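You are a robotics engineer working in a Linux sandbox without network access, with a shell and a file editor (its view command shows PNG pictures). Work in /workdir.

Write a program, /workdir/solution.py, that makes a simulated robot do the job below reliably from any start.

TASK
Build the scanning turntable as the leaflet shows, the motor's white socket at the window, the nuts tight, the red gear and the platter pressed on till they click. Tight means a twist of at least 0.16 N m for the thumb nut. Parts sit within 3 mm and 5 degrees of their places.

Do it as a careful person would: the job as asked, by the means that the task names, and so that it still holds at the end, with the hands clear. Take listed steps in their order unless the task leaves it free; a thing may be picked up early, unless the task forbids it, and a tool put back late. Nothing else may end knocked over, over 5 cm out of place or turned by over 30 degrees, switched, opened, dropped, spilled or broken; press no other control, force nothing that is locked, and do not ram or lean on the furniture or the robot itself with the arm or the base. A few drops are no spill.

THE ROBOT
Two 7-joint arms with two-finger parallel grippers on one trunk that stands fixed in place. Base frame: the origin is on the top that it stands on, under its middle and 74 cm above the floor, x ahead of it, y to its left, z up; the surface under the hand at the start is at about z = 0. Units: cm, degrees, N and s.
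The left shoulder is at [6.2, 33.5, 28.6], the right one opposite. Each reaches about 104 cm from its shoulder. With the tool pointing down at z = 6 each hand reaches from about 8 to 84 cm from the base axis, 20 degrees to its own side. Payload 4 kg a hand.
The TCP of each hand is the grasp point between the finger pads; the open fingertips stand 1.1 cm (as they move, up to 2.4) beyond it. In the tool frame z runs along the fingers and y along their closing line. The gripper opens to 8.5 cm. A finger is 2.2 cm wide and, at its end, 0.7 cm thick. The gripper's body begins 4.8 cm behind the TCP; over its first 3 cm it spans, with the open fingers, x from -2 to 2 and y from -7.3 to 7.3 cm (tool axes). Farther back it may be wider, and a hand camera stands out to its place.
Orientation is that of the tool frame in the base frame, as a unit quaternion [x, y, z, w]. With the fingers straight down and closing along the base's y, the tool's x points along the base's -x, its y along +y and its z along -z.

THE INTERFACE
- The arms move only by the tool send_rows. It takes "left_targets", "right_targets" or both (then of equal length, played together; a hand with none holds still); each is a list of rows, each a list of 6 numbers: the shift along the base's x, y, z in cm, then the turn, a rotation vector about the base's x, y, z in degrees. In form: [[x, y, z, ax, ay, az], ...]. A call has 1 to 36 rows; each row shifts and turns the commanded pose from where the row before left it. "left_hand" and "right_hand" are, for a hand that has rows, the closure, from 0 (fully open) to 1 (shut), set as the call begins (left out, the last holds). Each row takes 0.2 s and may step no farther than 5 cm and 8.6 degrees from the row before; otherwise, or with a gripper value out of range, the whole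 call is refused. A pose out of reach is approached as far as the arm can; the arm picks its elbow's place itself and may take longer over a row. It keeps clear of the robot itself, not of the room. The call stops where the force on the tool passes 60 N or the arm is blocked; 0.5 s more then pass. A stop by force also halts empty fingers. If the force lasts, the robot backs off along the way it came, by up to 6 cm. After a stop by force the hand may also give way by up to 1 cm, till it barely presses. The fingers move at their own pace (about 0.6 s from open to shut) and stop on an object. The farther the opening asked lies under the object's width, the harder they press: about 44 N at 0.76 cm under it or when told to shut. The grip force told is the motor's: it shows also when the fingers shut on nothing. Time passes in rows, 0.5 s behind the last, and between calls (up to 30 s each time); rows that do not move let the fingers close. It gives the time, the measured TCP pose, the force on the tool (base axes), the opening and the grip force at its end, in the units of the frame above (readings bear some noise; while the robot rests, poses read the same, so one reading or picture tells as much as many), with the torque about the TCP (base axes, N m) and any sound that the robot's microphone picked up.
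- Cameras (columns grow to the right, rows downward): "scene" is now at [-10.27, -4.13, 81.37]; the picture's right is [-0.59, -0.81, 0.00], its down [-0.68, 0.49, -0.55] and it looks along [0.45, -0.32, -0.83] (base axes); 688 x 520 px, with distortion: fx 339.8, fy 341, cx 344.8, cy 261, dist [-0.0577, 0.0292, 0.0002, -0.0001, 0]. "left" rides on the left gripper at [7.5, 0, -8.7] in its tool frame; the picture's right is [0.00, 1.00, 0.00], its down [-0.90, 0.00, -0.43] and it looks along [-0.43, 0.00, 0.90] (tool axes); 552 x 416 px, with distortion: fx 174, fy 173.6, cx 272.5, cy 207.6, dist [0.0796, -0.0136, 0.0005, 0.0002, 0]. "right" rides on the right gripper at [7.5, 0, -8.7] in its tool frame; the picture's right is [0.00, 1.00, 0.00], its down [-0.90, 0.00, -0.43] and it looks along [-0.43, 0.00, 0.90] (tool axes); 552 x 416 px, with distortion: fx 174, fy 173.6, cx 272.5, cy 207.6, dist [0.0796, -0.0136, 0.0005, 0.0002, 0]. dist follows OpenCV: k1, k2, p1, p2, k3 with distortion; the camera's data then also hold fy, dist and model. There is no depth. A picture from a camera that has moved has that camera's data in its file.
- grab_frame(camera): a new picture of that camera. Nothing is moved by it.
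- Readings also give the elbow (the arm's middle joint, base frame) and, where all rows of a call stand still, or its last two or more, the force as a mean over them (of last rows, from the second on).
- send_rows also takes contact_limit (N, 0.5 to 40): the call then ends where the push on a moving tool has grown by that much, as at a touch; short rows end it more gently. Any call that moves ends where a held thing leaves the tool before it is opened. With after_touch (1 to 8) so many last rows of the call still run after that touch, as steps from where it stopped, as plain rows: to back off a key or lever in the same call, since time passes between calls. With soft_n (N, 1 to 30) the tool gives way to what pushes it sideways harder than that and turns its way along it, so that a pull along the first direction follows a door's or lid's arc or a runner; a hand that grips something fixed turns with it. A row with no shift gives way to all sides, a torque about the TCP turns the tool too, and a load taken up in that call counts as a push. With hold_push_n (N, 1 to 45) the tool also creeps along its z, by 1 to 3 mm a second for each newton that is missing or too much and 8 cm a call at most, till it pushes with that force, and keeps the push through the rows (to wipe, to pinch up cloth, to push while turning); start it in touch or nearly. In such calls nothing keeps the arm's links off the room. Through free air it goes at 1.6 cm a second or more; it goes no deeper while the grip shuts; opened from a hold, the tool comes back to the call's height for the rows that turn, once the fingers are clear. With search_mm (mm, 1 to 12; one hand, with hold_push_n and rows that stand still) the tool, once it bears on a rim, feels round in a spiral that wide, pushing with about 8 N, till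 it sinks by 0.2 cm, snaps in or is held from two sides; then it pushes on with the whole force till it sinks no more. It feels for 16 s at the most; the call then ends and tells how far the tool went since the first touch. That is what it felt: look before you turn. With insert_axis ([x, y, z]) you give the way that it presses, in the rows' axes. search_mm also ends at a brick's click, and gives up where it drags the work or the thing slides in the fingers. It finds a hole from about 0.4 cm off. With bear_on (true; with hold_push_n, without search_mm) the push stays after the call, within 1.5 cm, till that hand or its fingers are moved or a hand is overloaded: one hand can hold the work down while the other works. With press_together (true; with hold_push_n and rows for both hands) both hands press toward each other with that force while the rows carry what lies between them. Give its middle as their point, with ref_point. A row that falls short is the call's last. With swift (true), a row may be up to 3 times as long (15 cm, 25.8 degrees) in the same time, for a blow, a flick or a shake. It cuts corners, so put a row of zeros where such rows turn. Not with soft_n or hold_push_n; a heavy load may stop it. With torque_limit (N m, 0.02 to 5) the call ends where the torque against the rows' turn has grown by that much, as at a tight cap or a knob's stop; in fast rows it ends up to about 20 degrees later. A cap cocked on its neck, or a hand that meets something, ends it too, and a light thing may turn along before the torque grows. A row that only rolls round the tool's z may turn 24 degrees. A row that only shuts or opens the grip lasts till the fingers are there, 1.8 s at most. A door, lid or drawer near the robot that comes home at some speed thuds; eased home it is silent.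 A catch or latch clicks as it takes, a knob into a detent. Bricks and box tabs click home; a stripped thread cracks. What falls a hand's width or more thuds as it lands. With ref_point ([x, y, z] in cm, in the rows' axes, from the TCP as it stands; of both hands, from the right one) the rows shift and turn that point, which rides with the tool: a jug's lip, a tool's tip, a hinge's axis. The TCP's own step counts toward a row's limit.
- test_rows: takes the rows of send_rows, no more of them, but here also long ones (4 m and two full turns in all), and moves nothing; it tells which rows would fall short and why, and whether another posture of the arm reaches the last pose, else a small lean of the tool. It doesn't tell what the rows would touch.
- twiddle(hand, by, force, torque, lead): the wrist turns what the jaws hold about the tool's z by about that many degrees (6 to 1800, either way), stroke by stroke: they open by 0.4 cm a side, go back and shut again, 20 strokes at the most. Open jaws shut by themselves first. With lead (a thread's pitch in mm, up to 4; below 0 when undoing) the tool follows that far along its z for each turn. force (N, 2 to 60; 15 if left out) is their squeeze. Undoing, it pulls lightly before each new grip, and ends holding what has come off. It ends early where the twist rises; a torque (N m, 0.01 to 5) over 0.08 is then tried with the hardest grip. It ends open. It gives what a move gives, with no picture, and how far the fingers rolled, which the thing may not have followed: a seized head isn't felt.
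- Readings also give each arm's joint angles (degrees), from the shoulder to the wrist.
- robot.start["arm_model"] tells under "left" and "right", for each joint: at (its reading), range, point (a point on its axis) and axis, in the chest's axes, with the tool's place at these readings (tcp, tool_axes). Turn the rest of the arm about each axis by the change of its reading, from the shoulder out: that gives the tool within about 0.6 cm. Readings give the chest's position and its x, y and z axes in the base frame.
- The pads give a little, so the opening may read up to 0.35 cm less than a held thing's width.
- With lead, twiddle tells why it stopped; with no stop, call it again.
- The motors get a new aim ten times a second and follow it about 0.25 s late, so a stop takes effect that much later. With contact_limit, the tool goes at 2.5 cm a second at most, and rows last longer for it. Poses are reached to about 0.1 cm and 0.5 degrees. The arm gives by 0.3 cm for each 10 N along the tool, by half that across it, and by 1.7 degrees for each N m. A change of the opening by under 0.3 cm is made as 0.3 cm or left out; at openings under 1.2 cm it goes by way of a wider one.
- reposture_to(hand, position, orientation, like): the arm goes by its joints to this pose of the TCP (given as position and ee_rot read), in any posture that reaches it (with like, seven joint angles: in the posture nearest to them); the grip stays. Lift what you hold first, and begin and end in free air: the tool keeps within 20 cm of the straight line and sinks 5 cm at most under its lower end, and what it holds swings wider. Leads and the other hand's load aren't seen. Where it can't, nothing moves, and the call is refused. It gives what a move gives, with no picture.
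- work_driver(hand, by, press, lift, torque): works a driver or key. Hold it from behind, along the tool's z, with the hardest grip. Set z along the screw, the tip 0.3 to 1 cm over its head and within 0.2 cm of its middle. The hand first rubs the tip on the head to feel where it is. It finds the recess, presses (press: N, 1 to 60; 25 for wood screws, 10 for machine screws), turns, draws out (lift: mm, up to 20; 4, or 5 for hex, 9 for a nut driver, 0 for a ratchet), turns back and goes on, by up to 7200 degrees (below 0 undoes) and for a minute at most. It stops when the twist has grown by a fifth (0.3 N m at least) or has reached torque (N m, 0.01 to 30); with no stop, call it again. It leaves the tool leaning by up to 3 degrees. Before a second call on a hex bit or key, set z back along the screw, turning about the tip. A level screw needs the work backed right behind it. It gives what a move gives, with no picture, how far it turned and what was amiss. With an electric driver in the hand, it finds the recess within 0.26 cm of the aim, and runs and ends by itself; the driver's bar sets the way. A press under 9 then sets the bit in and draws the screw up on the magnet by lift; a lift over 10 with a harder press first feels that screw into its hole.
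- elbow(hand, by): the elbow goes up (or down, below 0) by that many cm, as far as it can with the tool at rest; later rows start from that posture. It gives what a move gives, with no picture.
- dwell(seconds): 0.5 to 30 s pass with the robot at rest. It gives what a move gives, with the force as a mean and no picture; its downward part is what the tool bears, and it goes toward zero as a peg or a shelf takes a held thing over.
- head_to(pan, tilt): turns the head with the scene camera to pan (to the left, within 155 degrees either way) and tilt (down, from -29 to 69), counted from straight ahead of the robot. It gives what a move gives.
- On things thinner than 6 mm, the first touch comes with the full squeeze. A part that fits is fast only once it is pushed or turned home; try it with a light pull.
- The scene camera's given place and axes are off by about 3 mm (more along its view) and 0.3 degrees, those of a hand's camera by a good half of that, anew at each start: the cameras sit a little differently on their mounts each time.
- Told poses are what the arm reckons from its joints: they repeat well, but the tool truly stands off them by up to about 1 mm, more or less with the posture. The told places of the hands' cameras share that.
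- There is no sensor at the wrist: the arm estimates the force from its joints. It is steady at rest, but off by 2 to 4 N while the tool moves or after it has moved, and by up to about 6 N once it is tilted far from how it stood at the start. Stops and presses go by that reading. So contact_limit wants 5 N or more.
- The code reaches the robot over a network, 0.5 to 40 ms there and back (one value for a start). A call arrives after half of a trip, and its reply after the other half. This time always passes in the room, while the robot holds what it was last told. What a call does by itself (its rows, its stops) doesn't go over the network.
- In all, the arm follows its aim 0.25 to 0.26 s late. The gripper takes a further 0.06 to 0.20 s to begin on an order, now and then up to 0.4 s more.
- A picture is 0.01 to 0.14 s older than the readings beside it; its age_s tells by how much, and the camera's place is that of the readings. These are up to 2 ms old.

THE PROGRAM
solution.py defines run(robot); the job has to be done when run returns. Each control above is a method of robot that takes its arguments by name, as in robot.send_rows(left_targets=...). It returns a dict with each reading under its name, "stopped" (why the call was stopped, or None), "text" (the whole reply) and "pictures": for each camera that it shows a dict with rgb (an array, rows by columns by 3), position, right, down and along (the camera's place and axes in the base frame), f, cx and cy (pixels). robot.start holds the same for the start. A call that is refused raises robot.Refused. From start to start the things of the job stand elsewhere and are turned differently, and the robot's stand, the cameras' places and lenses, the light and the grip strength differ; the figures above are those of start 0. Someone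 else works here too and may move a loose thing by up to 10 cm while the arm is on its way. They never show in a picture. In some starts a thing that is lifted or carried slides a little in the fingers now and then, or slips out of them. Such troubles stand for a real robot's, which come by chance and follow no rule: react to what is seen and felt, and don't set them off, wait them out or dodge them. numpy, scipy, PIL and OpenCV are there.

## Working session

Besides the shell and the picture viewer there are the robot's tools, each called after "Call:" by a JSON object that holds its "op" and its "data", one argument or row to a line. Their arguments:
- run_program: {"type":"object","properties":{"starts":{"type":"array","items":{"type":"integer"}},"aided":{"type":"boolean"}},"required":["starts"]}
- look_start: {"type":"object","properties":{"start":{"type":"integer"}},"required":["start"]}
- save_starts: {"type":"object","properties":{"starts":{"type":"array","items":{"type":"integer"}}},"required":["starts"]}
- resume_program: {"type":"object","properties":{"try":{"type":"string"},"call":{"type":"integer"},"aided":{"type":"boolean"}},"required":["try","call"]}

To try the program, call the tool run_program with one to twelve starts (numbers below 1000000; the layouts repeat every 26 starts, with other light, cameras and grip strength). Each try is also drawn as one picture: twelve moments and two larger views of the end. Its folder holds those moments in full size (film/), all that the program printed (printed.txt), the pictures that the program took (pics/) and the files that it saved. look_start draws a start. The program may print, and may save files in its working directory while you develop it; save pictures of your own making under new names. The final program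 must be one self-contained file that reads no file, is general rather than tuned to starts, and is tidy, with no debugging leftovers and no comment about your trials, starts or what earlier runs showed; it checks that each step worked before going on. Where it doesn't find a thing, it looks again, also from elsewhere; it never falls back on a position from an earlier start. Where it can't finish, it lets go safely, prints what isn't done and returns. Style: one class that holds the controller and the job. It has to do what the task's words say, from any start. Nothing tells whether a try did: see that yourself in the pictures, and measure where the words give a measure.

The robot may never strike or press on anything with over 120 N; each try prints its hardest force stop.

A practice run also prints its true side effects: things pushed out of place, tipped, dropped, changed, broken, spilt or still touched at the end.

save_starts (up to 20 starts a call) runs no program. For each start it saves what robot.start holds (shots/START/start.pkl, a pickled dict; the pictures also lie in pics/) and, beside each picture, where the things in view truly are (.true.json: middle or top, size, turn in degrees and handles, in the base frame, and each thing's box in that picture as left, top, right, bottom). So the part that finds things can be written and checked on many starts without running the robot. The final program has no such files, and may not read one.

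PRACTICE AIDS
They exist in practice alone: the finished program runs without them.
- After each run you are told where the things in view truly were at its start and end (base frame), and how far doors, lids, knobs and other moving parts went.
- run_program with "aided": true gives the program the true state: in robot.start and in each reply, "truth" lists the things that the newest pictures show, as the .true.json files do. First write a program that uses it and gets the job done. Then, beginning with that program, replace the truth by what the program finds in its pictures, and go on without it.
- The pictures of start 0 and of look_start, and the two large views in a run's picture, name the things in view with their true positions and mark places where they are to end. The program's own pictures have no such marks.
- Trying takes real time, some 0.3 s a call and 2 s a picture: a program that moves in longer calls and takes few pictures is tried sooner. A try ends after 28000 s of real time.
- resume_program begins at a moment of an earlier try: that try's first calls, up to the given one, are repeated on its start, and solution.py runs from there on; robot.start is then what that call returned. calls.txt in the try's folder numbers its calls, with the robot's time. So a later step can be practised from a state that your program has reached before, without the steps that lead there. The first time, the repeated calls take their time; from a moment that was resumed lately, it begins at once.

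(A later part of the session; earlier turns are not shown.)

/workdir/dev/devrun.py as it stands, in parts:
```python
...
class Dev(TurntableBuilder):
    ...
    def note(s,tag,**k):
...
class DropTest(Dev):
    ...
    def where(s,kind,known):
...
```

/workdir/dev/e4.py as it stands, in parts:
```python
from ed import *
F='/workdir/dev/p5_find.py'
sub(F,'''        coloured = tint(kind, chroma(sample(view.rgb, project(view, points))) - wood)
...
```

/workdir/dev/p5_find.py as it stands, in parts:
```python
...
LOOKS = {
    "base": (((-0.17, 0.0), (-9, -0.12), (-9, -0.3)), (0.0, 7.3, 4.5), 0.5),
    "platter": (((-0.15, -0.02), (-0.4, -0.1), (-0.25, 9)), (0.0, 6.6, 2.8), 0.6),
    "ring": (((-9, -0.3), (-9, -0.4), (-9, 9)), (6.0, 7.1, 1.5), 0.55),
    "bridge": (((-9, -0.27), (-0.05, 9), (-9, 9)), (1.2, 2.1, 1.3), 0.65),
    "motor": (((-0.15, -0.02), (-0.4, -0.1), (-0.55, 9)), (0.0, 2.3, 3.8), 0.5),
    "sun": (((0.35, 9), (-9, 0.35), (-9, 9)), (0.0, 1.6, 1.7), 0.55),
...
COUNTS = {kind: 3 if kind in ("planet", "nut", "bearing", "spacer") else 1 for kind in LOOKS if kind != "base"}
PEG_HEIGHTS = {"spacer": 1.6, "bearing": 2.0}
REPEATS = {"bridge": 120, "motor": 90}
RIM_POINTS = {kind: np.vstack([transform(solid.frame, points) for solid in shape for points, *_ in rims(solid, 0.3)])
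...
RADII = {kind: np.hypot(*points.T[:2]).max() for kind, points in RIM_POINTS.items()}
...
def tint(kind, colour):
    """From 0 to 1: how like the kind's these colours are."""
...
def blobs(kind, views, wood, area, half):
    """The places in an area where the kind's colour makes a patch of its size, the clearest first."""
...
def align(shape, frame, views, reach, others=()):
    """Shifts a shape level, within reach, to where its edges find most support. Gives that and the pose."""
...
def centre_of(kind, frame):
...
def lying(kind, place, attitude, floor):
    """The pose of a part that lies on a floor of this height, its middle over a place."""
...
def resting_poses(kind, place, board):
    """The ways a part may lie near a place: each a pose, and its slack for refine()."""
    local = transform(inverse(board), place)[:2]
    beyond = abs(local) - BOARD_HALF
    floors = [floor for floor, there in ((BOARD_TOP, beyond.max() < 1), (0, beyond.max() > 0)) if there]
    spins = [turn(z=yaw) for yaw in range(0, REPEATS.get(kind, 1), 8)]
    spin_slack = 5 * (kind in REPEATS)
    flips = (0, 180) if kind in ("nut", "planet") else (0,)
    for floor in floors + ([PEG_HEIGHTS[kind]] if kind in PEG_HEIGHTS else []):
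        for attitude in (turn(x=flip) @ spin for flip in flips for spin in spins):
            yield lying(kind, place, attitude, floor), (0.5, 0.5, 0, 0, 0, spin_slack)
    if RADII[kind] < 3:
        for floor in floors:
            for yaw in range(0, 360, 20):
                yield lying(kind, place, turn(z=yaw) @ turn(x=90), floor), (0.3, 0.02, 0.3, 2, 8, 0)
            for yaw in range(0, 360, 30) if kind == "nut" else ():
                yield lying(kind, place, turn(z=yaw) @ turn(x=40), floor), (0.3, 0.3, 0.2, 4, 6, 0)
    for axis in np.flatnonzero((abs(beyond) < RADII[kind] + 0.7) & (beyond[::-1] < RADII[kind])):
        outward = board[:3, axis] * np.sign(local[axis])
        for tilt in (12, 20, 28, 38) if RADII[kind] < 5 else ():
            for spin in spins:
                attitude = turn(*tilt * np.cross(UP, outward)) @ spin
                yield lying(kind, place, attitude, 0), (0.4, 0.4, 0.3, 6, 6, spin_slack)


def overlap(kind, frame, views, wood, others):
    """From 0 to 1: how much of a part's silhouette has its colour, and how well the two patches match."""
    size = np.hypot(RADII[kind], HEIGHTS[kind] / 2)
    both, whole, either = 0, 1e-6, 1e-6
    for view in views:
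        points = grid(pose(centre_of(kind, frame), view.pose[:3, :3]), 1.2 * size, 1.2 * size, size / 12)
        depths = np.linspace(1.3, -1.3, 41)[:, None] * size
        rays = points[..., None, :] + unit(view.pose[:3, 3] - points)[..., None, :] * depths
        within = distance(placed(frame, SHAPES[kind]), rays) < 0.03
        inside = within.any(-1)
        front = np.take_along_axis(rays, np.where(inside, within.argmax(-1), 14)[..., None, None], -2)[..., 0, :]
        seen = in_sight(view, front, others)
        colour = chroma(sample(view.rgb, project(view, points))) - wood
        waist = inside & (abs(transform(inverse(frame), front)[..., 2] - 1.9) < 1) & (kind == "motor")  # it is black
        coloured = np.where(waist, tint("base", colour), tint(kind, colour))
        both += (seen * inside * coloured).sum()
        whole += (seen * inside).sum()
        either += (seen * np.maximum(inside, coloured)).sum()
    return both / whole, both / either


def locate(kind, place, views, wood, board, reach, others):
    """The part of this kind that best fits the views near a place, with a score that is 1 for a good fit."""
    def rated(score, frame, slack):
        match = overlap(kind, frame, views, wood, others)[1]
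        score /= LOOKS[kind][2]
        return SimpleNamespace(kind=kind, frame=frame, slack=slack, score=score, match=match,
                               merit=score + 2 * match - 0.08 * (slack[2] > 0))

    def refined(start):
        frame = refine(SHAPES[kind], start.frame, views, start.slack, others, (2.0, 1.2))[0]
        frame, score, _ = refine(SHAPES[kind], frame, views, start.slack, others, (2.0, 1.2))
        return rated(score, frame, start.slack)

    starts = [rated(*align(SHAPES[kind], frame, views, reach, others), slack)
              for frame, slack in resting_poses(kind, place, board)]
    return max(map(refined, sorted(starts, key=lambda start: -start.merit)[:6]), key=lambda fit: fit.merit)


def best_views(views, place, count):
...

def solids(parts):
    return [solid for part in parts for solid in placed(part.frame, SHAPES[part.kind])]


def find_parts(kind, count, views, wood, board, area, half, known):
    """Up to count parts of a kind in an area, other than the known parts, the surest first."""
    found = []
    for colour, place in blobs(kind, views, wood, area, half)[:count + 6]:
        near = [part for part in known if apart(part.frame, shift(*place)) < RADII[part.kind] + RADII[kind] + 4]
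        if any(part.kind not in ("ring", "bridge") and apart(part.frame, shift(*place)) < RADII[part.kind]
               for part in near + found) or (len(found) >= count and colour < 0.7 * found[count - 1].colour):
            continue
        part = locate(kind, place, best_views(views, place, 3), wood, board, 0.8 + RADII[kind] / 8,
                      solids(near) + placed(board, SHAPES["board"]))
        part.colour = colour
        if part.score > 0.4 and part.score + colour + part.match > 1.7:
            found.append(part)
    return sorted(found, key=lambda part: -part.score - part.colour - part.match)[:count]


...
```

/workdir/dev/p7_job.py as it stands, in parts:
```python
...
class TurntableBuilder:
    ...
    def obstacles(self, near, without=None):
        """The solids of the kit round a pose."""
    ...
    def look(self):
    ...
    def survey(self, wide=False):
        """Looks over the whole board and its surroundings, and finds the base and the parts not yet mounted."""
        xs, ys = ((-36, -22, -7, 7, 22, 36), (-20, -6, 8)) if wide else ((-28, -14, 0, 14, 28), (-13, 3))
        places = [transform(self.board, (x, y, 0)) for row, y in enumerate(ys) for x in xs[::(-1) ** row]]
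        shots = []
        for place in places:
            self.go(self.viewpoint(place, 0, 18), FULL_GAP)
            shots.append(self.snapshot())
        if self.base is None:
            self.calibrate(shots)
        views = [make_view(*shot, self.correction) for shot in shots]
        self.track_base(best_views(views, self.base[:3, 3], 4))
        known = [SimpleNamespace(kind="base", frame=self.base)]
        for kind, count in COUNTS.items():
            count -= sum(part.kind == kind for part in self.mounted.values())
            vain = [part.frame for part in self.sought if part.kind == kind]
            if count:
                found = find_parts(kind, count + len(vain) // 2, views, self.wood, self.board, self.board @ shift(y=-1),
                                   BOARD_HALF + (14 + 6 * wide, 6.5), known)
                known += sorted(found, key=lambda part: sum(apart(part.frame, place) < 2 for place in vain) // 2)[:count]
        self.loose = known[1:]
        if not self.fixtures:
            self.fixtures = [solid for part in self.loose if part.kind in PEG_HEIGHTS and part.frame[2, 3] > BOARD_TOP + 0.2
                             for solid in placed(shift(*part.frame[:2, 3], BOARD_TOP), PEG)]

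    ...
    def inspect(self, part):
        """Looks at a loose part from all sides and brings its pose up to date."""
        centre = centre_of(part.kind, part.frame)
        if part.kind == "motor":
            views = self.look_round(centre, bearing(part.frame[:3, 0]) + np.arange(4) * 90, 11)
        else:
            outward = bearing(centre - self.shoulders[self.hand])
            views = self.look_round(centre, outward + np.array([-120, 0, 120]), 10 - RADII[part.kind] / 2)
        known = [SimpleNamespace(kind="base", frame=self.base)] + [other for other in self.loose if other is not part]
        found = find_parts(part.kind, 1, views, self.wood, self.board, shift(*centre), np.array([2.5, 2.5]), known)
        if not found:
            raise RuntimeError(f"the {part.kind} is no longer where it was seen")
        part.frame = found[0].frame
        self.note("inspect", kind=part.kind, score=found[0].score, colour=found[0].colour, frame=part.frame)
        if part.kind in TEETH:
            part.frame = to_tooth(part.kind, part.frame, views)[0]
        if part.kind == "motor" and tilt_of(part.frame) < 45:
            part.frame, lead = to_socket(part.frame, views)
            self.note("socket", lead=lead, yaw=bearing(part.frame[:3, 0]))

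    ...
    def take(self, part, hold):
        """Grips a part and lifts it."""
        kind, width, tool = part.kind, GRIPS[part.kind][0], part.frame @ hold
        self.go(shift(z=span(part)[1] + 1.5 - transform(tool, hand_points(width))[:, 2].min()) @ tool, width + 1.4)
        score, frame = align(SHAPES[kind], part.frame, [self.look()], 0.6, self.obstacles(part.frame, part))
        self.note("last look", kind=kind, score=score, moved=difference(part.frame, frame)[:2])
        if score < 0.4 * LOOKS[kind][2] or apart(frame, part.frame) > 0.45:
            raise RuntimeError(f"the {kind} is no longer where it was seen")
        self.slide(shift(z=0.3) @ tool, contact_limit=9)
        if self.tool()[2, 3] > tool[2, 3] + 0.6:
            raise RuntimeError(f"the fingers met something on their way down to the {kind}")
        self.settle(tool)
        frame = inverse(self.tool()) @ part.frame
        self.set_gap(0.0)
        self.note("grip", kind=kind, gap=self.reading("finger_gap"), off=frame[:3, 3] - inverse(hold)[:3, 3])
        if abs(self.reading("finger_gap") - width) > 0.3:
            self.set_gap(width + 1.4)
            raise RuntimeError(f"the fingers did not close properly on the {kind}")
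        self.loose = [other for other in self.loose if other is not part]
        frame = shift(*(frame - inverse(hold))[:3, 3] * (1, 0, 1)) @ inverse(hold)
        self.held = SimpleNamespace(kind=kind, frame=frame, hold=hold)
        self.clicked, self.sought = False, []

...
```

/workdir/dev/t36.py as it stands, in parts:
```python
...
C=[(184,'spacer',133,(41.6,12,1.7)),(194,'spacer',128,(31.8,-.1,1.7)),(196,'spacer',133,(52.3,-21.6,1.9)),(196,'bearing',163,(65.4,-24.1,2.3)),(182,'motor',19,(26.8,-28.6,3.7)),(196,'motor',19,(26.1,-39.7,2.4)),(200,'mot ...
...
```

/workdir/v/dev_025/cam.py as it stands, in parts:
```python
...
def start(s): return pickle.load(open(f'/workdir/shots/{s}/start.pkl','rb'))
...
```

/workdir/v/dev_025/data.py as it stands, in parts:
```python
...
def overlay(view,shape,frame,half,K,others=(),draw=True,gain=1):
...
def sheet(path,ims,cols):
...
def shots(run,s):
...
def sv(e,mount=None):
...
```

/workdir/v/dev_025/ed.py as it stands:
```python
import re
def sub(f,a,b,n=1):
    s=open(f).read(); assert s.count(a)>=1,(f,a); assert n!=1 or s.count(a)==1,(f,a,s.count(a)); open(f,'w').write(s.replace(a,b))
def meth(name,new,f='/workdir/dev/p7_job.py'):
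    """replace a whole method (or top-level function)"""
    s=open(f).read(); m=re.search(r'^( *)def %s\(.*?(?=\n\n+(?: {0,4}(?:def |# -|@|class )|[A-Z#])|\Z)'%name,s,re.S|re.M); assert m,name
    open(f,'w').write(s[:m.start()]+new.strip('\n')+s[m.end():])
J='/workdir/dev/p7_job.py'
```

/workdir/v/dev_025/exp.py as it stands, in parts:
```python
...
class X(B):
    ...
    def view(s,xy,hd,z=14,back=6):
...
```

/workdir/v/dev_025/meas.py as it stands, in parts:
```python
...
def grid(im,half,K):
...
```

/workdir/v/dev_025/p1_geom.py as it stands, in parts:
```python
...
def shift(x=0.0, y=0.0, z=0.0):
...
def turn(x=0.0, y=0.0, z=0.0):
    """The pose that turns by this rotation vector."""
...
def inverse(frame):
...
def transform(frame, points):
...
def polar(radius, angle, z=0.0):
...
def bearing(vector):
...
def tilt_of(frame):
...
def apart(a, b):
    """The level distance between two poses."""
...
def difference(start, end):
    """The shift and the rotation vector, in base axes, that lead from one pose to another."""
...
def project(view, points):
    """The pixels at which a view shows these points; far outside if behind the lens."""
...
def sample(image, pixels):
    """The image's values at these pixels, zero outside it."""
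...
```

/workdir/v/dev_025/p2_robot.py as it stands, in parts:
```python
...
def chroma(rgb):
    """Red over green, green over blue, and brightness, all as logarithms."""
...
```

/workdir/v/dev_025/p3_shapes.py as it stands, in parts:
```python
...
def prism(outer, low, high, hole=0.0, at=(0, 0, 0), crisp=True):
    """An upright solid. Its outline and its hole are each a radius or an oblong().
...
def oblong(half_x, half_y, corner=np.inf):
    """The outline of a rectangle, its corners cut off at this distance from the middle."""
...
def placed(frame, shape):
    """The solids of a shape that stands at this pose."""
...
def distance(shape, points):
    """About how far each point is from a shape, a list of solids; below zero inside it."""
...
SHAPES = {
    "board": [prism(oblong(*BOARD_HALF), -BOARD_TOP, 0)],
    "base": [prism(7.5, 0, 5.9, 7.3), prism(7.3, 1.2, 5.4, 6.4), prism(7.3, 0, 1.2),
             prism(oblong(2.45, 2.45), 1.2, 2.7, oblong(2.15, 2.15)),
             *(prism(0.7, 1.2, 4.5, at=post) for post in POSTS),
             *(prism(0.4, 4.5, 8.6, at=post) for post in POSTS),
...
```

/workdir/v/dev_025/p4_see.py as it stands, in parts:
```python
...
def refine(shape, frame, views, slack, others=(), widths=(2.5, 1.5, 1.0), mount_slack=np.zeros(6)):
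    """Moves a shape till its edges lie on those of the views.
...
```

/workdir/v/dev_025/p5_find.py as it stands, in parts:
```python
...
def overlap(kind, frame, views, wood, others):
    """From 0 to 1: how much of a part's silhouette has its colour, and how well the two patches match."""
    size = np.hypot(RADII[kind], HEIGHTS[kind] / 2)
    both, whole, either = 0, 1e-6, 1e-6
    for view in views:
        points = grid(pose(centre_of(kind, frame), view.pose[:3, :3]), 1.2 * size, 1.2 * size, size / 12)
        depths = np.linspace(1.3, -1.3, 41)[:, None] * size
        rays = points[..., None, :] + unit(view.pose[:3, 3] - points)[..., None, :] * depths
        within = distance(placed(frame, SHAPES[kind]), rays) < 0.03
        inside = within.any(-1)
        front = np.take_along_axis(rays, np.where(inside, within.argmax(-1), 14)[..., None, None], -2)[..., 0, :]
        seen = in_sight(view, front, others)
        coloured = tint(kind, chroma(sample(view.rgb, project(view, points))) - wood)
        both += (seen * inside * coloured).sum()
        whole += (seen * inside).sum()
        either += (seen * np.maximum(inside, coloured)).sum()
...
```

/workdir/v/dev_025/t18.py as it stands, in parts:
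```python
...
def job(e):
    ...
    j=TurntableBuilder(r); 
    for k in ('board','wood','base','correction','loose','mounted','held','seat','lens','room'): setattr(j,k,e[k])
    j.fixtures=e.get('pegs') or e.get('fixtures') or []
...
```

View /workdir/tmp.png

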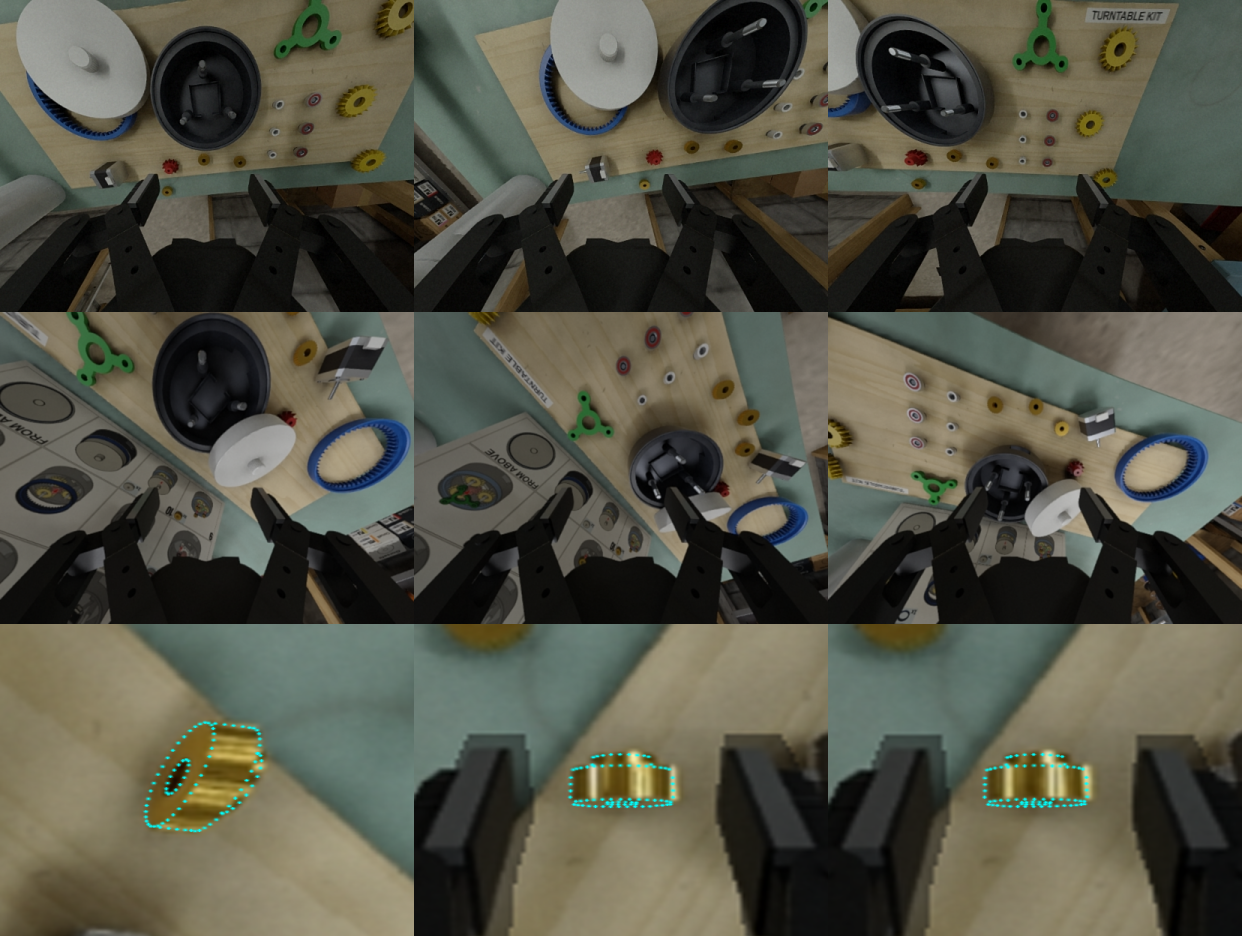

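```bash
cd /workdir/dev; cat > e5.py <<'E'
from ed import *
F='/workdir/dev/p5_find.py'
sub(F,'''        colour = chroma(sample(view.rgb, project(view, points))) - wood
        waist = inside & (abs(transform(inverse(frame), front)[..., 2] - 1.9) < 1) & (kind == "motor")  # it is black
        coloured = np.where(waist, tint("base", colour), tint(kind, colour))
''','''        coloured = tint(kind, chroma(sample(view.rgb, project(view, points))) - wood)
''')
sub(F,'"motor": (((-0.15, -0.02), (-0.4, -0.1), (-0.55, 9))','"motor": (((-0.16, -0.01), (-0.5, -0.1), (-9, 9))')
sub(F,'''def solids(parts):''','''def without_base(view, base):
    """A copy of a view in which the base's body, and so whatever lies behind it, counts as hidden."""
    pixels = project(view, transform(base, [polar(RADII["base"], np.arange(0, 360, 10), z) for z in (0, 5.9)]))
    pixels = pixels[(abs(pixels - view.centre) < 2 * view.centre).all(-1)]
    clear = view.clear.copy()
    if len(pixels) > 2:
        cv2.fillConvexPoly(clear, cv2.convexHull(np.int32(pixels.round())), 0)
    return SimpleNamespace(**{**vars(view), "clear": clear})


def solids(parts):''')
sub(J,'''        known = [SimpleNamespace(kind="base", frame=self.base)]
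        for kind''','''        views = [without_base(view, self.base) for view in views]
        known = [SimpleNamespace(kind="base", frame=self.base)]
        for kind''')
sub(J,'''        known = [SimpleNamespace(kind="base", frame=self.base)] + [''','''        views = [without_base(view, self.base) for view in views]
        known = [SimpleNamespace(kind="base", frame=self.base)] + [''')
sub(J,'''        score, frame = align(SHAPES[kind], part.frame, [self.look()], 0.6, self.obstacles(part.frame, part))
        self.note("last look", kind=kind, score=score, moved=difference(part.frame, frame)[:2])
        if score < 0.4 * LOOKS[kind][2] or apart(frame, part.frame) > 0.45:
''','''        views, others = [self.look()], self.obstacles(part.frame, part)
        score, frame = align(SHAPES[kind], part.frame, views, 0.6, others)
        outlined = score > 0.4 * LOOKS[kind][2] and apart(frame, part.frame) < 0.45
        self.note("last look", kind=kind, score=score, moved=difference(part.frame, frame)[:2], match=overlap(kind, part.frame, views, self.wood, others)[1])
        if not outlined and (kind not in SMALL or overlap(kind, part.frame, views, self.wood, others)[1] < 0.55):
''')
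E
python e5.py; sed -n '/^def project/,/^def make_view/p' p4_see.py | head -40; cat > t38.py <<'E'
from t18 import *
from t36 import C
import lib,sys
def survey(run,s,i,n=10,kinds=None):
    A=shots(run,s); e=A[i+n]; V=[without_base(sv(x,e['correction']),e['base']) for x in A[i:i+n]]; return e,V
for s,kind,i,c in C[:7]:
    e,V=survey(26,s,i); t0=time.time()
    known=[SimpleNamespace(kind='base',frame=e['base'])]+[p for p in e['loose'] if p.kind!=kind and list(COUNTS).index(p.kind)<list(COUNTS).index(kind)]
    F=find_parts(kind,COUNTS[kind]+1,V,e['wood'],e['board'],e['board']@shift(y=-1),BOARD_HALF+(14,6.5),known)
    b=blobs(kind,V,e['wood'],e['board']@shift(y=-1),BOARD_HALF+(14,6.5)); r=[(k,round(float(x[0]),2)) for k,x in enumerate(b) if np.hypot(*(x[1]-c)[:2])<2.5][:1]
    print(s,kind,'blob',r,' | '.join(f"{p.score:.2f}/{p.colour:.2f}/{p.match:.2f} t{tilt_of(p.frame):.0f} d{np.linalg.norm(centre_of(kind,p.frame)-c):.1f}" for p in F),round(time.time()-t0),flush=True)
S=shots(26,184)
for i in (223,237,241,255):
    p=min([p for p in S[i]['loose'] if p.kind=='nut'],key=lambda p:apart(p.frame,S[i]['tool'])); print(i,[round(overlap('nut',shift(x=d)@p.frame,[sv(S[i])],S[i]['wood'],[])[1],2) for d in (0,.4,.8)])
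E
python t38.py
```

```text
184 spacer blob [(5, 0.61)] 1.26/0.84/0.77 t0 d12.0 | 1.12/0.82/0.70 t0 d7.6 | 0.58/0.74/0.79 t89 d16.9 | 0.83/0.61/0.54 t0 d0.1 7
194 spacer blob [(6, 0.54)] 1.09/0.78/0.69 t0 d7.4 | 1.01/0.73/0.66 t0 d11.6 | 0.57/0.76/0.71 t91 d17.9 | 0.45/0.74/0.64 t90 d24.5 8
196 spacer blob [(2, 0.79)] 1.07/0.79/0.72 t90 d0.1 | 1.06/0.82/0.68 t0 d5.9 | 0.98/0.82/0.72 t0 d9.2 | 1.74/0.70/0.05 t90 d30.4 9
196 bearing blob [(22, 0.28)] 1.09/0.80/0.76 t0 d2.6 | 1.05/0.84/0.74 t0 d5.7 | 0.88/0.55/0.62 t12 d21.1 10
182 motor blob [(0, 0.81)] 0.51/0.81/0.65 t89 d0.6 11
196 motor blob [(0, 0.81)]  15
200 motor blob [(0, 0.86)] 0.63/0.86/0.63 t88 d2.4 20
223 [np.float64(0.54), np.float64(0.45), np.float64(0.34)]
237 [np.float64(0.88), np.float64(0.61), np.float64(0.4)]
241 [np.float64(0.7), np.float64(0.55), np.float64(0.34)]
255 [np.float64(0.68), np.float64(0.53), np.float64(0.35)]
```

```bash
cd /workdir/dev; cat > e6.py <<'E'
from ed import *
F='/workdir/dev/p5_find.py'
sub(F,'''        for floor in floors:
            for yaw in range(0, 360, 20):
                yield lying(kind, place, turn(z=yaw) @ turn(x=90), floor), (0.3, 0.02, 0.3, 2, 8, 0)
''','''        body = shift(z=1.2 * (kind == "motor"))  # the shaft is too thin to show in a patch of colour
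        for floor in floors:
            for yaw in range(0, 360, 20):
                yield lying(kind, place, turn(z=yaw) @ turn(x=90), floor) @ body, (0.3, 0.02, 0.3, 2, 8, 0)
''')
E
python e6.py; cat > t39.py <<'E'
from t18 import *
from t36 import C
def survey(run,s,i,n=10,kinds=None):
    A=shots(run,s); e=A[i+n]; V=[without_base(sv(x,e['correction']),e['base']) for x in A[i:i+n]]; return e,V
ims=[]
for s,kind,i,c in C[:2]+C[4:7]:
    e,V=survey(26,s,i); t0=time.time()
    known=[SimpleNamespace(kind='base',frame=e['base'])]+[p for p in e['loose'] if p.kind!=kind and list(COUNTS).index(p.kind)<list(COUNTS).index(kind)]
    F=find_parts(kind,COUNTS[kind]+(kind=='spacer'),V,e['wood'],e['board'],e['board']@shift(y=-1),BOARD_HALF+(14,6.5),known)
    print(s,kind,' | '.join(f"{p.score:.2f}/{p.colour:.2f}/{p.match:.2f} t{tilt_of(p.frame):.0f} d{np.linalg.norm(centre_of(kind,p.frame)-c):.1f} {transform(inverse(e['board']),p.frame[:3,3]).round(1)}" for p in F[-2:]),round(time.time()-t0),flush=True)
    for p in F[-2:]:
        for v in best_views(V,p.frame[:3,3],2): ims.append(overlay(v,SHAPES[kind],p.frame,*((30,3.5) if kind=='spacer' else (70,1.5))))
sheet('/workdir/tmp.png',ims,6)
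E
python t39.py
```

```text
184 spacer 0.58/0.74/0.79 t89 d16.9 [21.7 12.1  0.7] | 0.83/0.61/0.54 t0 d0.1 [9.  1.6 0. ] 6
194 spacer 0.57/0.76/0.71 t91 d17.9 [20.8 12.5  0.7] | 0.45/0.74/0.64 t90 d24.5 [29.5 12.9  0.7] 8
182 motor 0.55/0.81/0.66 t88 d0.5 [-16.9  -9.9   2.1] 2
196 motor 0.61/0.81/0.76 t90 d0.4 [-19.8 -17.7   0.9] 2
200 motor 0.64/0.86/0.64 t88 d2.4 [-12.  -12.    2.1] 4
```

View /workdir/tmp.png

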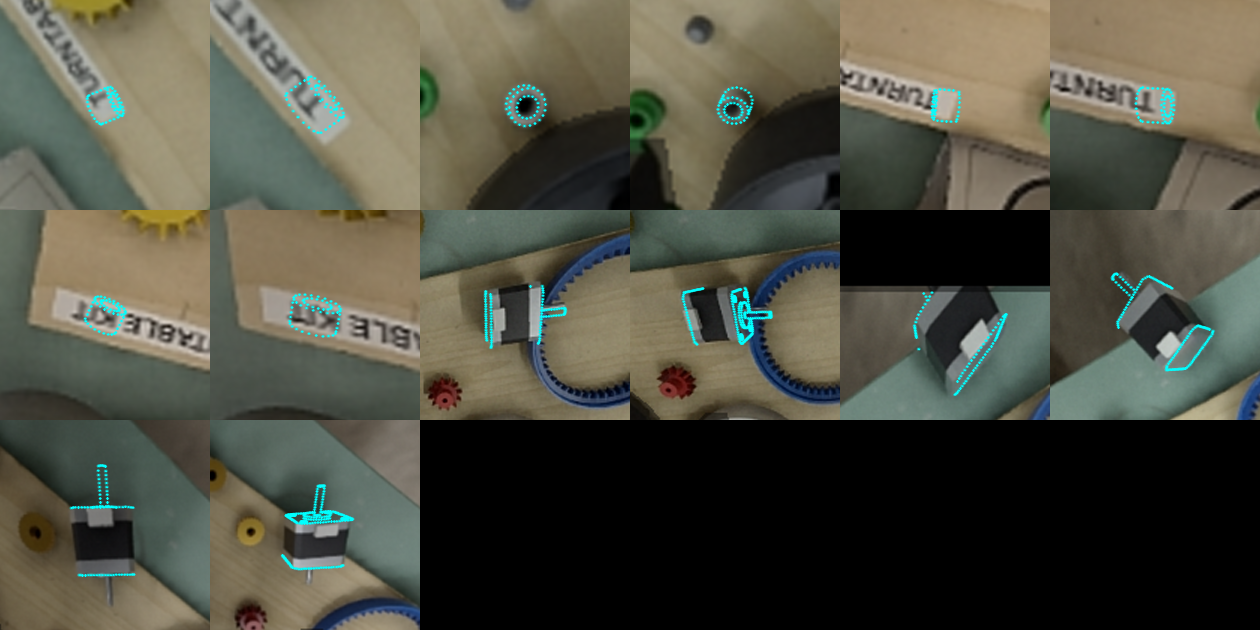

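```bash
cd /workdir/dev; cat > t40.py <<'E'
from t18 import *
import lib
ims=[]
for run,s in ((26,184),(26,194),(25,156),(25,175)):
    A=shots(run,s); e=A[14]; V=[sv(x,e['correction']) for x in A[:10]]; c=e['board']@shift(24,11,0)
    v=best_views(V,c[:3,3],1)[0]; P=grid(c,10,4,1/15); im=sample(v.rgb,project(v,P))
    print(P.shape,transform(inverse(e['board']),P[0,0]).round(1),transform(inverse(e['board']),P[0,-1]).round(1)) if s==184 else 0
    ims.append(np.uint8(im if im.shape[0]<im.shape[1] else im.transpose(1,0,2)))
sheet('/workdir/tmp.png',ims,2)
A=shots(26,200); print([(i,A[i]['who'][-3]) for i in range(37,46)])
e=A[43]; c=np.array((56.7,-11.5,3.6))
for sl in (slice(19,29),slice(39,43)):
    V=[without_base(sv(x),e['base']) for x in A[sl]]; place=min(blobs('motor',V,e['wood'],shift(*c),np.array([3,3.])),key=lambda b:-b[0])[1]
    p=locate('motor',place,best_views(V,place,3),e['wood'],e['board'],1.1,placed(e['board'],SHAPES['board']))
    print(place.round(1),round(p.score,2),round(p.match,2),(centre_of('motor',p.frame)-c).round(1))
    q=p.frame@shift(z=1.9)@turn(y=180)@shift(z=-1.9); q,sc,_=refine(SHAPES['motor'],q,best_views(V,place,3),p.slack,(),(2,1.2)); print(' mirror',round(sc/.5,2),(centre_of('motor',q)-c).round(1),overlap('motor',q,best_views(V,place,3),e['wood'],[])[1])
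E
python t40.py; sed -n '/^def rims/,/^def /p;/^def edges_seen/,/^def /p' p3_shapes.py p4_see.py
```

```text
(121, 301, 3) [14.  7.  0.] [34.  7.  0.]
[(37, 'survey'), (38, 'survey'), (39, 'look_round'), (40, 'look_round'), (41, 'look_round'), (42, 'look_round'), (43, 'survey'), (44, 'survey'), (45, 'survey')]
[ 57.5 -10.7   5. ] 0.33 0.65 [0.9 0.7 0.7]
 mirror 0.74 [ 0.9  0.7 -1.7] 0.6645058552290806
[ 57.5 -10.7   5. ] 0.32 0.67 [0.8 0.7 0.7]
 mirror 0.72 [ 0.7  0.6 -1.7] 0.6762597692529017
def rims(solid, spacing):
    """Points on a solid's rims, the edge's direction at each, and a point just outside the wall there."""
    for outline, side in ((solid.outer, 1), (solid.hole, -1)):
        if outline:
            line = traced(outline)
            run = np.cumsum(np.linalg.norm(line - np.roll(line, 1, 0), axis=1))
            count = int(np.clip(run[-1] / spacing, 16, 240))
            index = np.searchsorted(run, (np.arange(count) + 0.5) * run[-1] / count)
            along = unit(line[(index + 1) % len(line)] - line[index - 1])
            for z, inward in ((solid.low, 1), (solid.high, -1)):
                points = line[index] + z * UP
                yield points, along, points + 0.02 * (side * np.cross(along, UP) + inward * UP)


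def flanks(solid, eye, spacing):
def edges_seen(shape, view, others=(), spacing=0.2):
    """The points on a shape's edges that nothing hides from a view, and the edge's direction at each."""
    eye, found = view.pose[:3, 3], []
    for solid in (solid for solid in shape if solid.crisp):
        local_eye = transform(inverse(solid.frame), eye)
        for points, along, beside in (*rims(solid, spacing), *flanks(solid, local_eye, spacing)):
            found.append(np.stack([transform(solid.frame, points), along @ solid.frame[:3, :3].T,
                                   transform(solid.frame, beside)], 1))
    points, along, beside = np.moveaxis(np.concatenate(found), 1, 0)
    seen = (distance(shape, beside) > 0) & (abs((unit(eye - points) * along).sum(1)) < 0.95)
    seen[seen] = in_sight(view, points[seen], [*shape, *others])
    return points[seen], along[seen]


# ---------------------------------------------------------------- the kit

POST_ANGLES, POST_CIRCLE = (90, 210, 330), 3.75
POSTS = polar(POST_CIRCLE, POST_ANGLES)

SHAPES = {
    "board": [prism(oblong(*BOARD_HALF), -BOARD_TOP, 0)],
    "base": [prism(7.5, 0, 5.9, 7.3), prism(7.3, 1.2, 5.4, 6.4), prism(7.3, 0, 1.2),
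             prism(oblong(2.45, 2.45), 1.2, 2.7, oblong(2.15, 2.15)),
             *(prism(0.7, 1.2, 4.5, at=post) for post in POSTS),
             *(prism(0.4, 4.5, 8.6, at=post) for post in POSTS),
             *(prism(0.3, 8.6, 8.8, at=post) for post in POSTS)],
    "motor": [prism(oblong(2.11, 2.11, 2.71), 0, 3.8), prism(1.1, 3.8, 4.0), prism(0.25, 4.0, 6.2),
              *(prism(0.2, 3.8, 3.83, at=screw) for screw in polar(2.19, (45, 135, 225, 315)))],
    "sun": [prism(1.75, 0, 1.3, crisp=False), prism(1.0, 1.3, 1.7, crisp=False), *bored(0.8, 1.6, 2.7, 0.25)],
    "spacer": bored(0.7, 0, 1.0, 0.42),
    "bearing": [prism(1.1, 0, 0.7, 0.92), prism(0.92, 0.03, 0.67, 0.6), prism(0.6, 0, 0.7, 0.41)],
    "planet": [prism(2.5, 0, 1.1, 1.94, crisp=False), prism(1.94, 0, 0.7, 1.1), prism(1.94, 0.7, 1.2, 0.76)],
    "ring": [prism(7.1, 0, 2.1, 6.75), prism(6.75, 0, 1.2, 6.35), prism(6.35, 0, 1.1, 5.75, crisp=False)],
    "bridge": [prism(2.1, 0.5, 1.3, 1.15), *(prism(0.6, 0, 0.5, at=post) for post in POSTS),
               *(solid for post in POSTS for solid in placed(shift(*post), bored(1.0, 0.5, 1.3, 0.43))),
               *(solid for angle in POST_ANGLES
                 for solid in placed(turn(z=angle) @ shift(x=2.45), [prism(oblong(0.7, 0.55), 0.5, 1.3)]))],
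    "nut": [*bored(1.2, 0.42, 1.4, 0.4), *bored(0.7, 0, 0.7, 0.4)],
    "platter": [prism(6.75, 0, 2.8), prism(1.1, 2.8, 4.6)],
}


# ---------------------------------------------------------------- seeing

def make_view(picture, tool=None, gap=0.0, mount=np.eye(4)):
```

View /workdir/tmp.png

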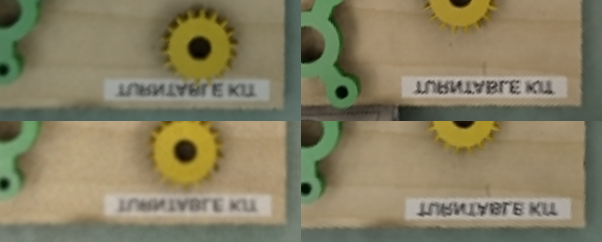

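```bash
cd /workdir/dev; cat > e7.py <<'E'
from ed import *
F='/workdir/dev/p5_find.py'
sub(F,'''    starts = [rated(*align(SHAPES[kind], frame, views, reach, others), slack)
              for frame, slack in resting_poses(kind, place, board)]
    return max(map(refined, sorted(starts, key=lambda start: -start.merit)[:6]), key=lambda fit: fit.merit)
''','''    starts = sorted((rated(*align(SHAPES[kind], frame, views, reach, others), slack)
                     for frame, slack in resting_poses(kind, place, board)), key=lambda start: -start.merit)
    chosen = [start for index, start in enumerate(starts)  # the best of all, and the best two of each way of lying
              if index < 6 or sum(better.slack == start.slack for better in starts[:index]) < 2]
    return max(map(refined, chosen), key=lambda fit: fit.merit)
''')
sub(F,'''    found = []
    for colour, place in blobs(kind, views, wood, area, half)[:count + 6]:
''','''    found, label = [], placed(board, LABEL if kind in PEG_HEIGHTS else [])
    places = [(colour, place) for colour, place in blobs(kind, views, wood, area, half)
              if not label or distance(label, place) > 0]
    for colour, place in places[:count + 6]:
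''')
sub(F,'''        if part.score > 0.4 and part.score''','''        if part.score > 0.4 and part.match > 0.25 and part.score''')
sub(F,'REPEATS = {','LABEL = [prism(oblong(6.2, 1.5), 0, 3, at=(26.5, 12.9, 0))]  # on the board, as pale as the parts on the pegs\nREPEATS = {')
E
python e7.py; python t38.py 2>&1 | head -7; python t40.py | tail -4
```

```text
184 spacer blob [(5, 0.61)] 1.26/0.84/0.77 t0 d12.0 | 1.12/0.82/0.70 t0 d7.6 | 0.83/0.61/0.54 t0 d0.1 | 0.72/0.51/0.48 t90 d3.9 9
194 spacer blob [(6, 0.54)] 1.09/0.78/0.69 t0 d7.4 | 1.01/0.73/0.66 t0 d11.6 | 0.72/0.54/0.46 t0 d0.0 | 0.68/0.53/0.49 t91 d4.7 9
196 spacer blob [(2, 0.79)] 1.07/0.79/0.72 t90 d0.1 | 1.06/0.82/0.68 t0 d5.9 | 0.98/0.82/0.72 t0 d9.2 | 0.86/0.55/0.60 t92 d5.6 9
196 bearing blob [(22, 0.28)] 1.09/0.80/0.76 t0 d2.6 | 1.05/0.84/0.74 t0 d5.7 7
182 motor blob [(0, 0.81)] 0.55/0.81/0.66 t88 d0.5 12
196 motor blob [(0, 0.81)] 0.61/0.81/0.76 t90 d0.4 15
200 motor blob [(0, 0.86)] 0.64/0.86/0.64 t88 d2.4 21
[ 57.5 -10.7   5. ] 0.33 0.65 [0.9 0.7 0.7]
 mirror 0.74 [ 0.9  0.7 -1.7] 0.6645058552290806
[ 57.5 -10.7   5. ] 0.32 0.67 [0.8 0.7 0.7]
 mirror 0.72 [ 0.7  0.6 -1.7] 0.6762597692529017
```

```bash
cd /workdir/dev; cat > t41.py <<'E'
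from t18 import *
A=shots(26,200); e=A[43]; c=np.array((56.7,-11.5,3.6)); B=placed(e['board'],SHAPES['board']); print(BOARD_HALF)
V=[without_base(sv(x),e['base']) for x in A[39:43]]
for area in (shift(*c),e['board']@shift(*transform(inverse(e['board']),c))):
  place=blobs('motor',V,e['wood'],area,np.array([3,3.]))[0][1]; print(place.round(1),transform(inverse(e['board']),place).round(1))
W=best_views(V,place,3); R=[]
for f,sl in resting_poses('motor',place,e['board']):
    sc,f=align(SHAPES['motor'],f,W,1.1,B); R.append((sc/.5+2*overlap('motor',f,W,e['wood'],B)[1],sc/.5,f,sl))
R.sort(key=lambda r:-r[0])
for m,sc,f,sl in [r for r in R if tilt_of(r[2])>80][:5]:
    g,s2,_=refine(SHAPES['motor'],f,W,sl,B,(2,1.2)); g,s2,_=refine(SHAPES['motor'],g,W,sl,B,(2,1.2))
    print(round(m,2),round(sc,2),round(s2/.5,2),(centre_of('motor',g)-c).round(1),round(bearing(g[:3,2])),round(overlap('motor',g,W,e['wood'],B)[1],2))
print([ (round(r[0],2),round(tilt_of(r[2]))) for r in R[:8]])
E
python t41.py
```

```text
[33. 14.]
[ 57.5 -10.7   5. ] [-10.8 -13.4   3.8]
[ 57.5 -10.7   5. ] [-10.8 -13.4   3.8]
1.71 0.42 0.39 [ 1.6 -0.3 -0.4] -52 0.66
1.7 0.39 0.38 [ 0.2  1.8 -0.4] 130 0.65
1.58 0.4 0.37 [ 0.7 -0.2 -0.4] -127 0.58
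1.5 0.38 0.36 [ 2.1  1.8 -0.2] 49 0.55
1.37 0.51 0.52 [ 0.5  1.  -0.3] -147 0.43
[(np.float64(1.71), 90), (np.float64(1.7), 90), (np.float64(1.62), 0), (np.float64(1.58), 90), (np.float64(1.51), 0), (np.float64(1.5), 90), (np.float64(1.46), 0), (np.float64(1.45), 20)]
```

```bash
cd /workdir/dev; sed -n '/^def flanks/,/^def in_sight/p' p3_shapes.py | head -24; sed -n '/^def oblong/,/^def bored/p' p3_shapes.py | head -40
```

```text
def flanks(solid, eye, spacing):
    """The same for the two lines where a round solid's wall turns away from the eye."""
    reach = np.hypot(*eye[:2])
    if np.ndim(solid.outer) == 0 and reach > solid.outer:
        heights = np.arange(solid.low + spacing, solid.high - spacing / 2, spacing)
        for side in (-1, 1):
            angle = bearing(eye) + side * np.degrees(np.arccos(solid.outer / reach))
            yield (polar(solid.outer, angle, heights), np.tile(UP, (len(heights), 1)),
                   polar(solid.outer + 0.02, angle, heights))


def in_sight(view, points, shape):
def oblong(half_x, half_y, corner=np.inf):
    """The outline of a rectangle, its corners cut off at this distance from the middle."""
    return half_x, half_y, corner


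def outside(outline, x, y):
    """About how far points in a plane lie outside an outline."""
    if np.ndim(outline) == 0:
        return np.hypot(x, y) - outline
    x, y = abs(x), abs(y)
    return np.maximum(np.maximum(x - outline[0], y - outline[1]), (x + y) / np.sqrt(2) - outline[2])


@lru_cache
def traced(outline):
    """An outline's points, anticlockwise."""
    ways = polar(1, np.arange(720) / 2)
    if np.ndim(outline) == 0:
        return outline * ways
    x, y, _ = abs(ways).T
    return ways / np.max([x / outline[0], y / outline[1], (x + y) / np.sqrt(2) / outline[2]], 0)[:, None]


def placed(frame, shape):
    """The solids of a shape that stands at this pose."""
    return [SimpleNamespace(**{**vars(solid), "frame": frame @ solid.frame}) for solid in shape]


def distance(shape, points):
    """About how far each point is from a shape, a list of solids; below zero inside it."""
    nearest = np.full(points.shape[:-1], np.inf)
    for solid in shape:
        x, y, z = np.moveaxis(transform(inverse(solid.frame), points), -1, 0)
        across = outside(solid.outer, x, y)
        if solid.hole:
            across = np.maximum(across, -outside(solid.hole, x, y))
        nearest = np.minimum(nearest, np.maximum(across, np.maximum(solid.low - z, z - solid.high)))
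    return nearest
```

```bash
cd /workdir; ls; ls dev; wc -l dev/p*_*.py; cat solution.py; ls tries 2>/dev/null | tail -5
```

```text
dev
pics
runs
shots
solution.py
start0
tmp.png
v
__pycache__
a.py
base.py
build.py
cam.py
data.py
devrun.py
e1.py
e2.py
e3.py
e4.py
e5.py
e6.py
e7.py
ed.py
exp.py
fits.pkl
gather.py
h0.npy
kin.py
lib.py
meas.py
mock.py
mockall.sh
mont.py
mounts.pkl
o.png
p1_geom.py
p2_robot.py
p3_shapes.py
p4_see.py
p5_find.py
p6_plan.py
p7_job.py
reg.py
shown.py
t1.py
t10.py
t11.py
t12.py
t13.py
t14.py
t15.py
t16.py
t17.py
t18.py
t19.py
t2.py
t20.py
t21.py
t22.pkl
t22.py
t23.py
t24.py
t25.py
t26.py
t3.py
t30.py
t31.py
t32.py
t33.py
t34.py
t35.py
t36.py
t37.py
t38.py
t39.py
t4.py
t40.py
t41.py
t5.py
t6.py
t7.py
t8.py
t9.py
  116 dev/p1_geom.py
  133 dev/p2_robot.py
  131 dev/p3_shapes.py
  104 dev/p4_see.py
  273 dev/p5_find.py
   87 dev/p6_plan.py
  792 dev/p7_job.py
 1636 total
import sys; sys.path.insert(0,'/workdir/dev')
import devrun
def run(robot):
    devrun.run_as(devrun.DropTest,robot)
```

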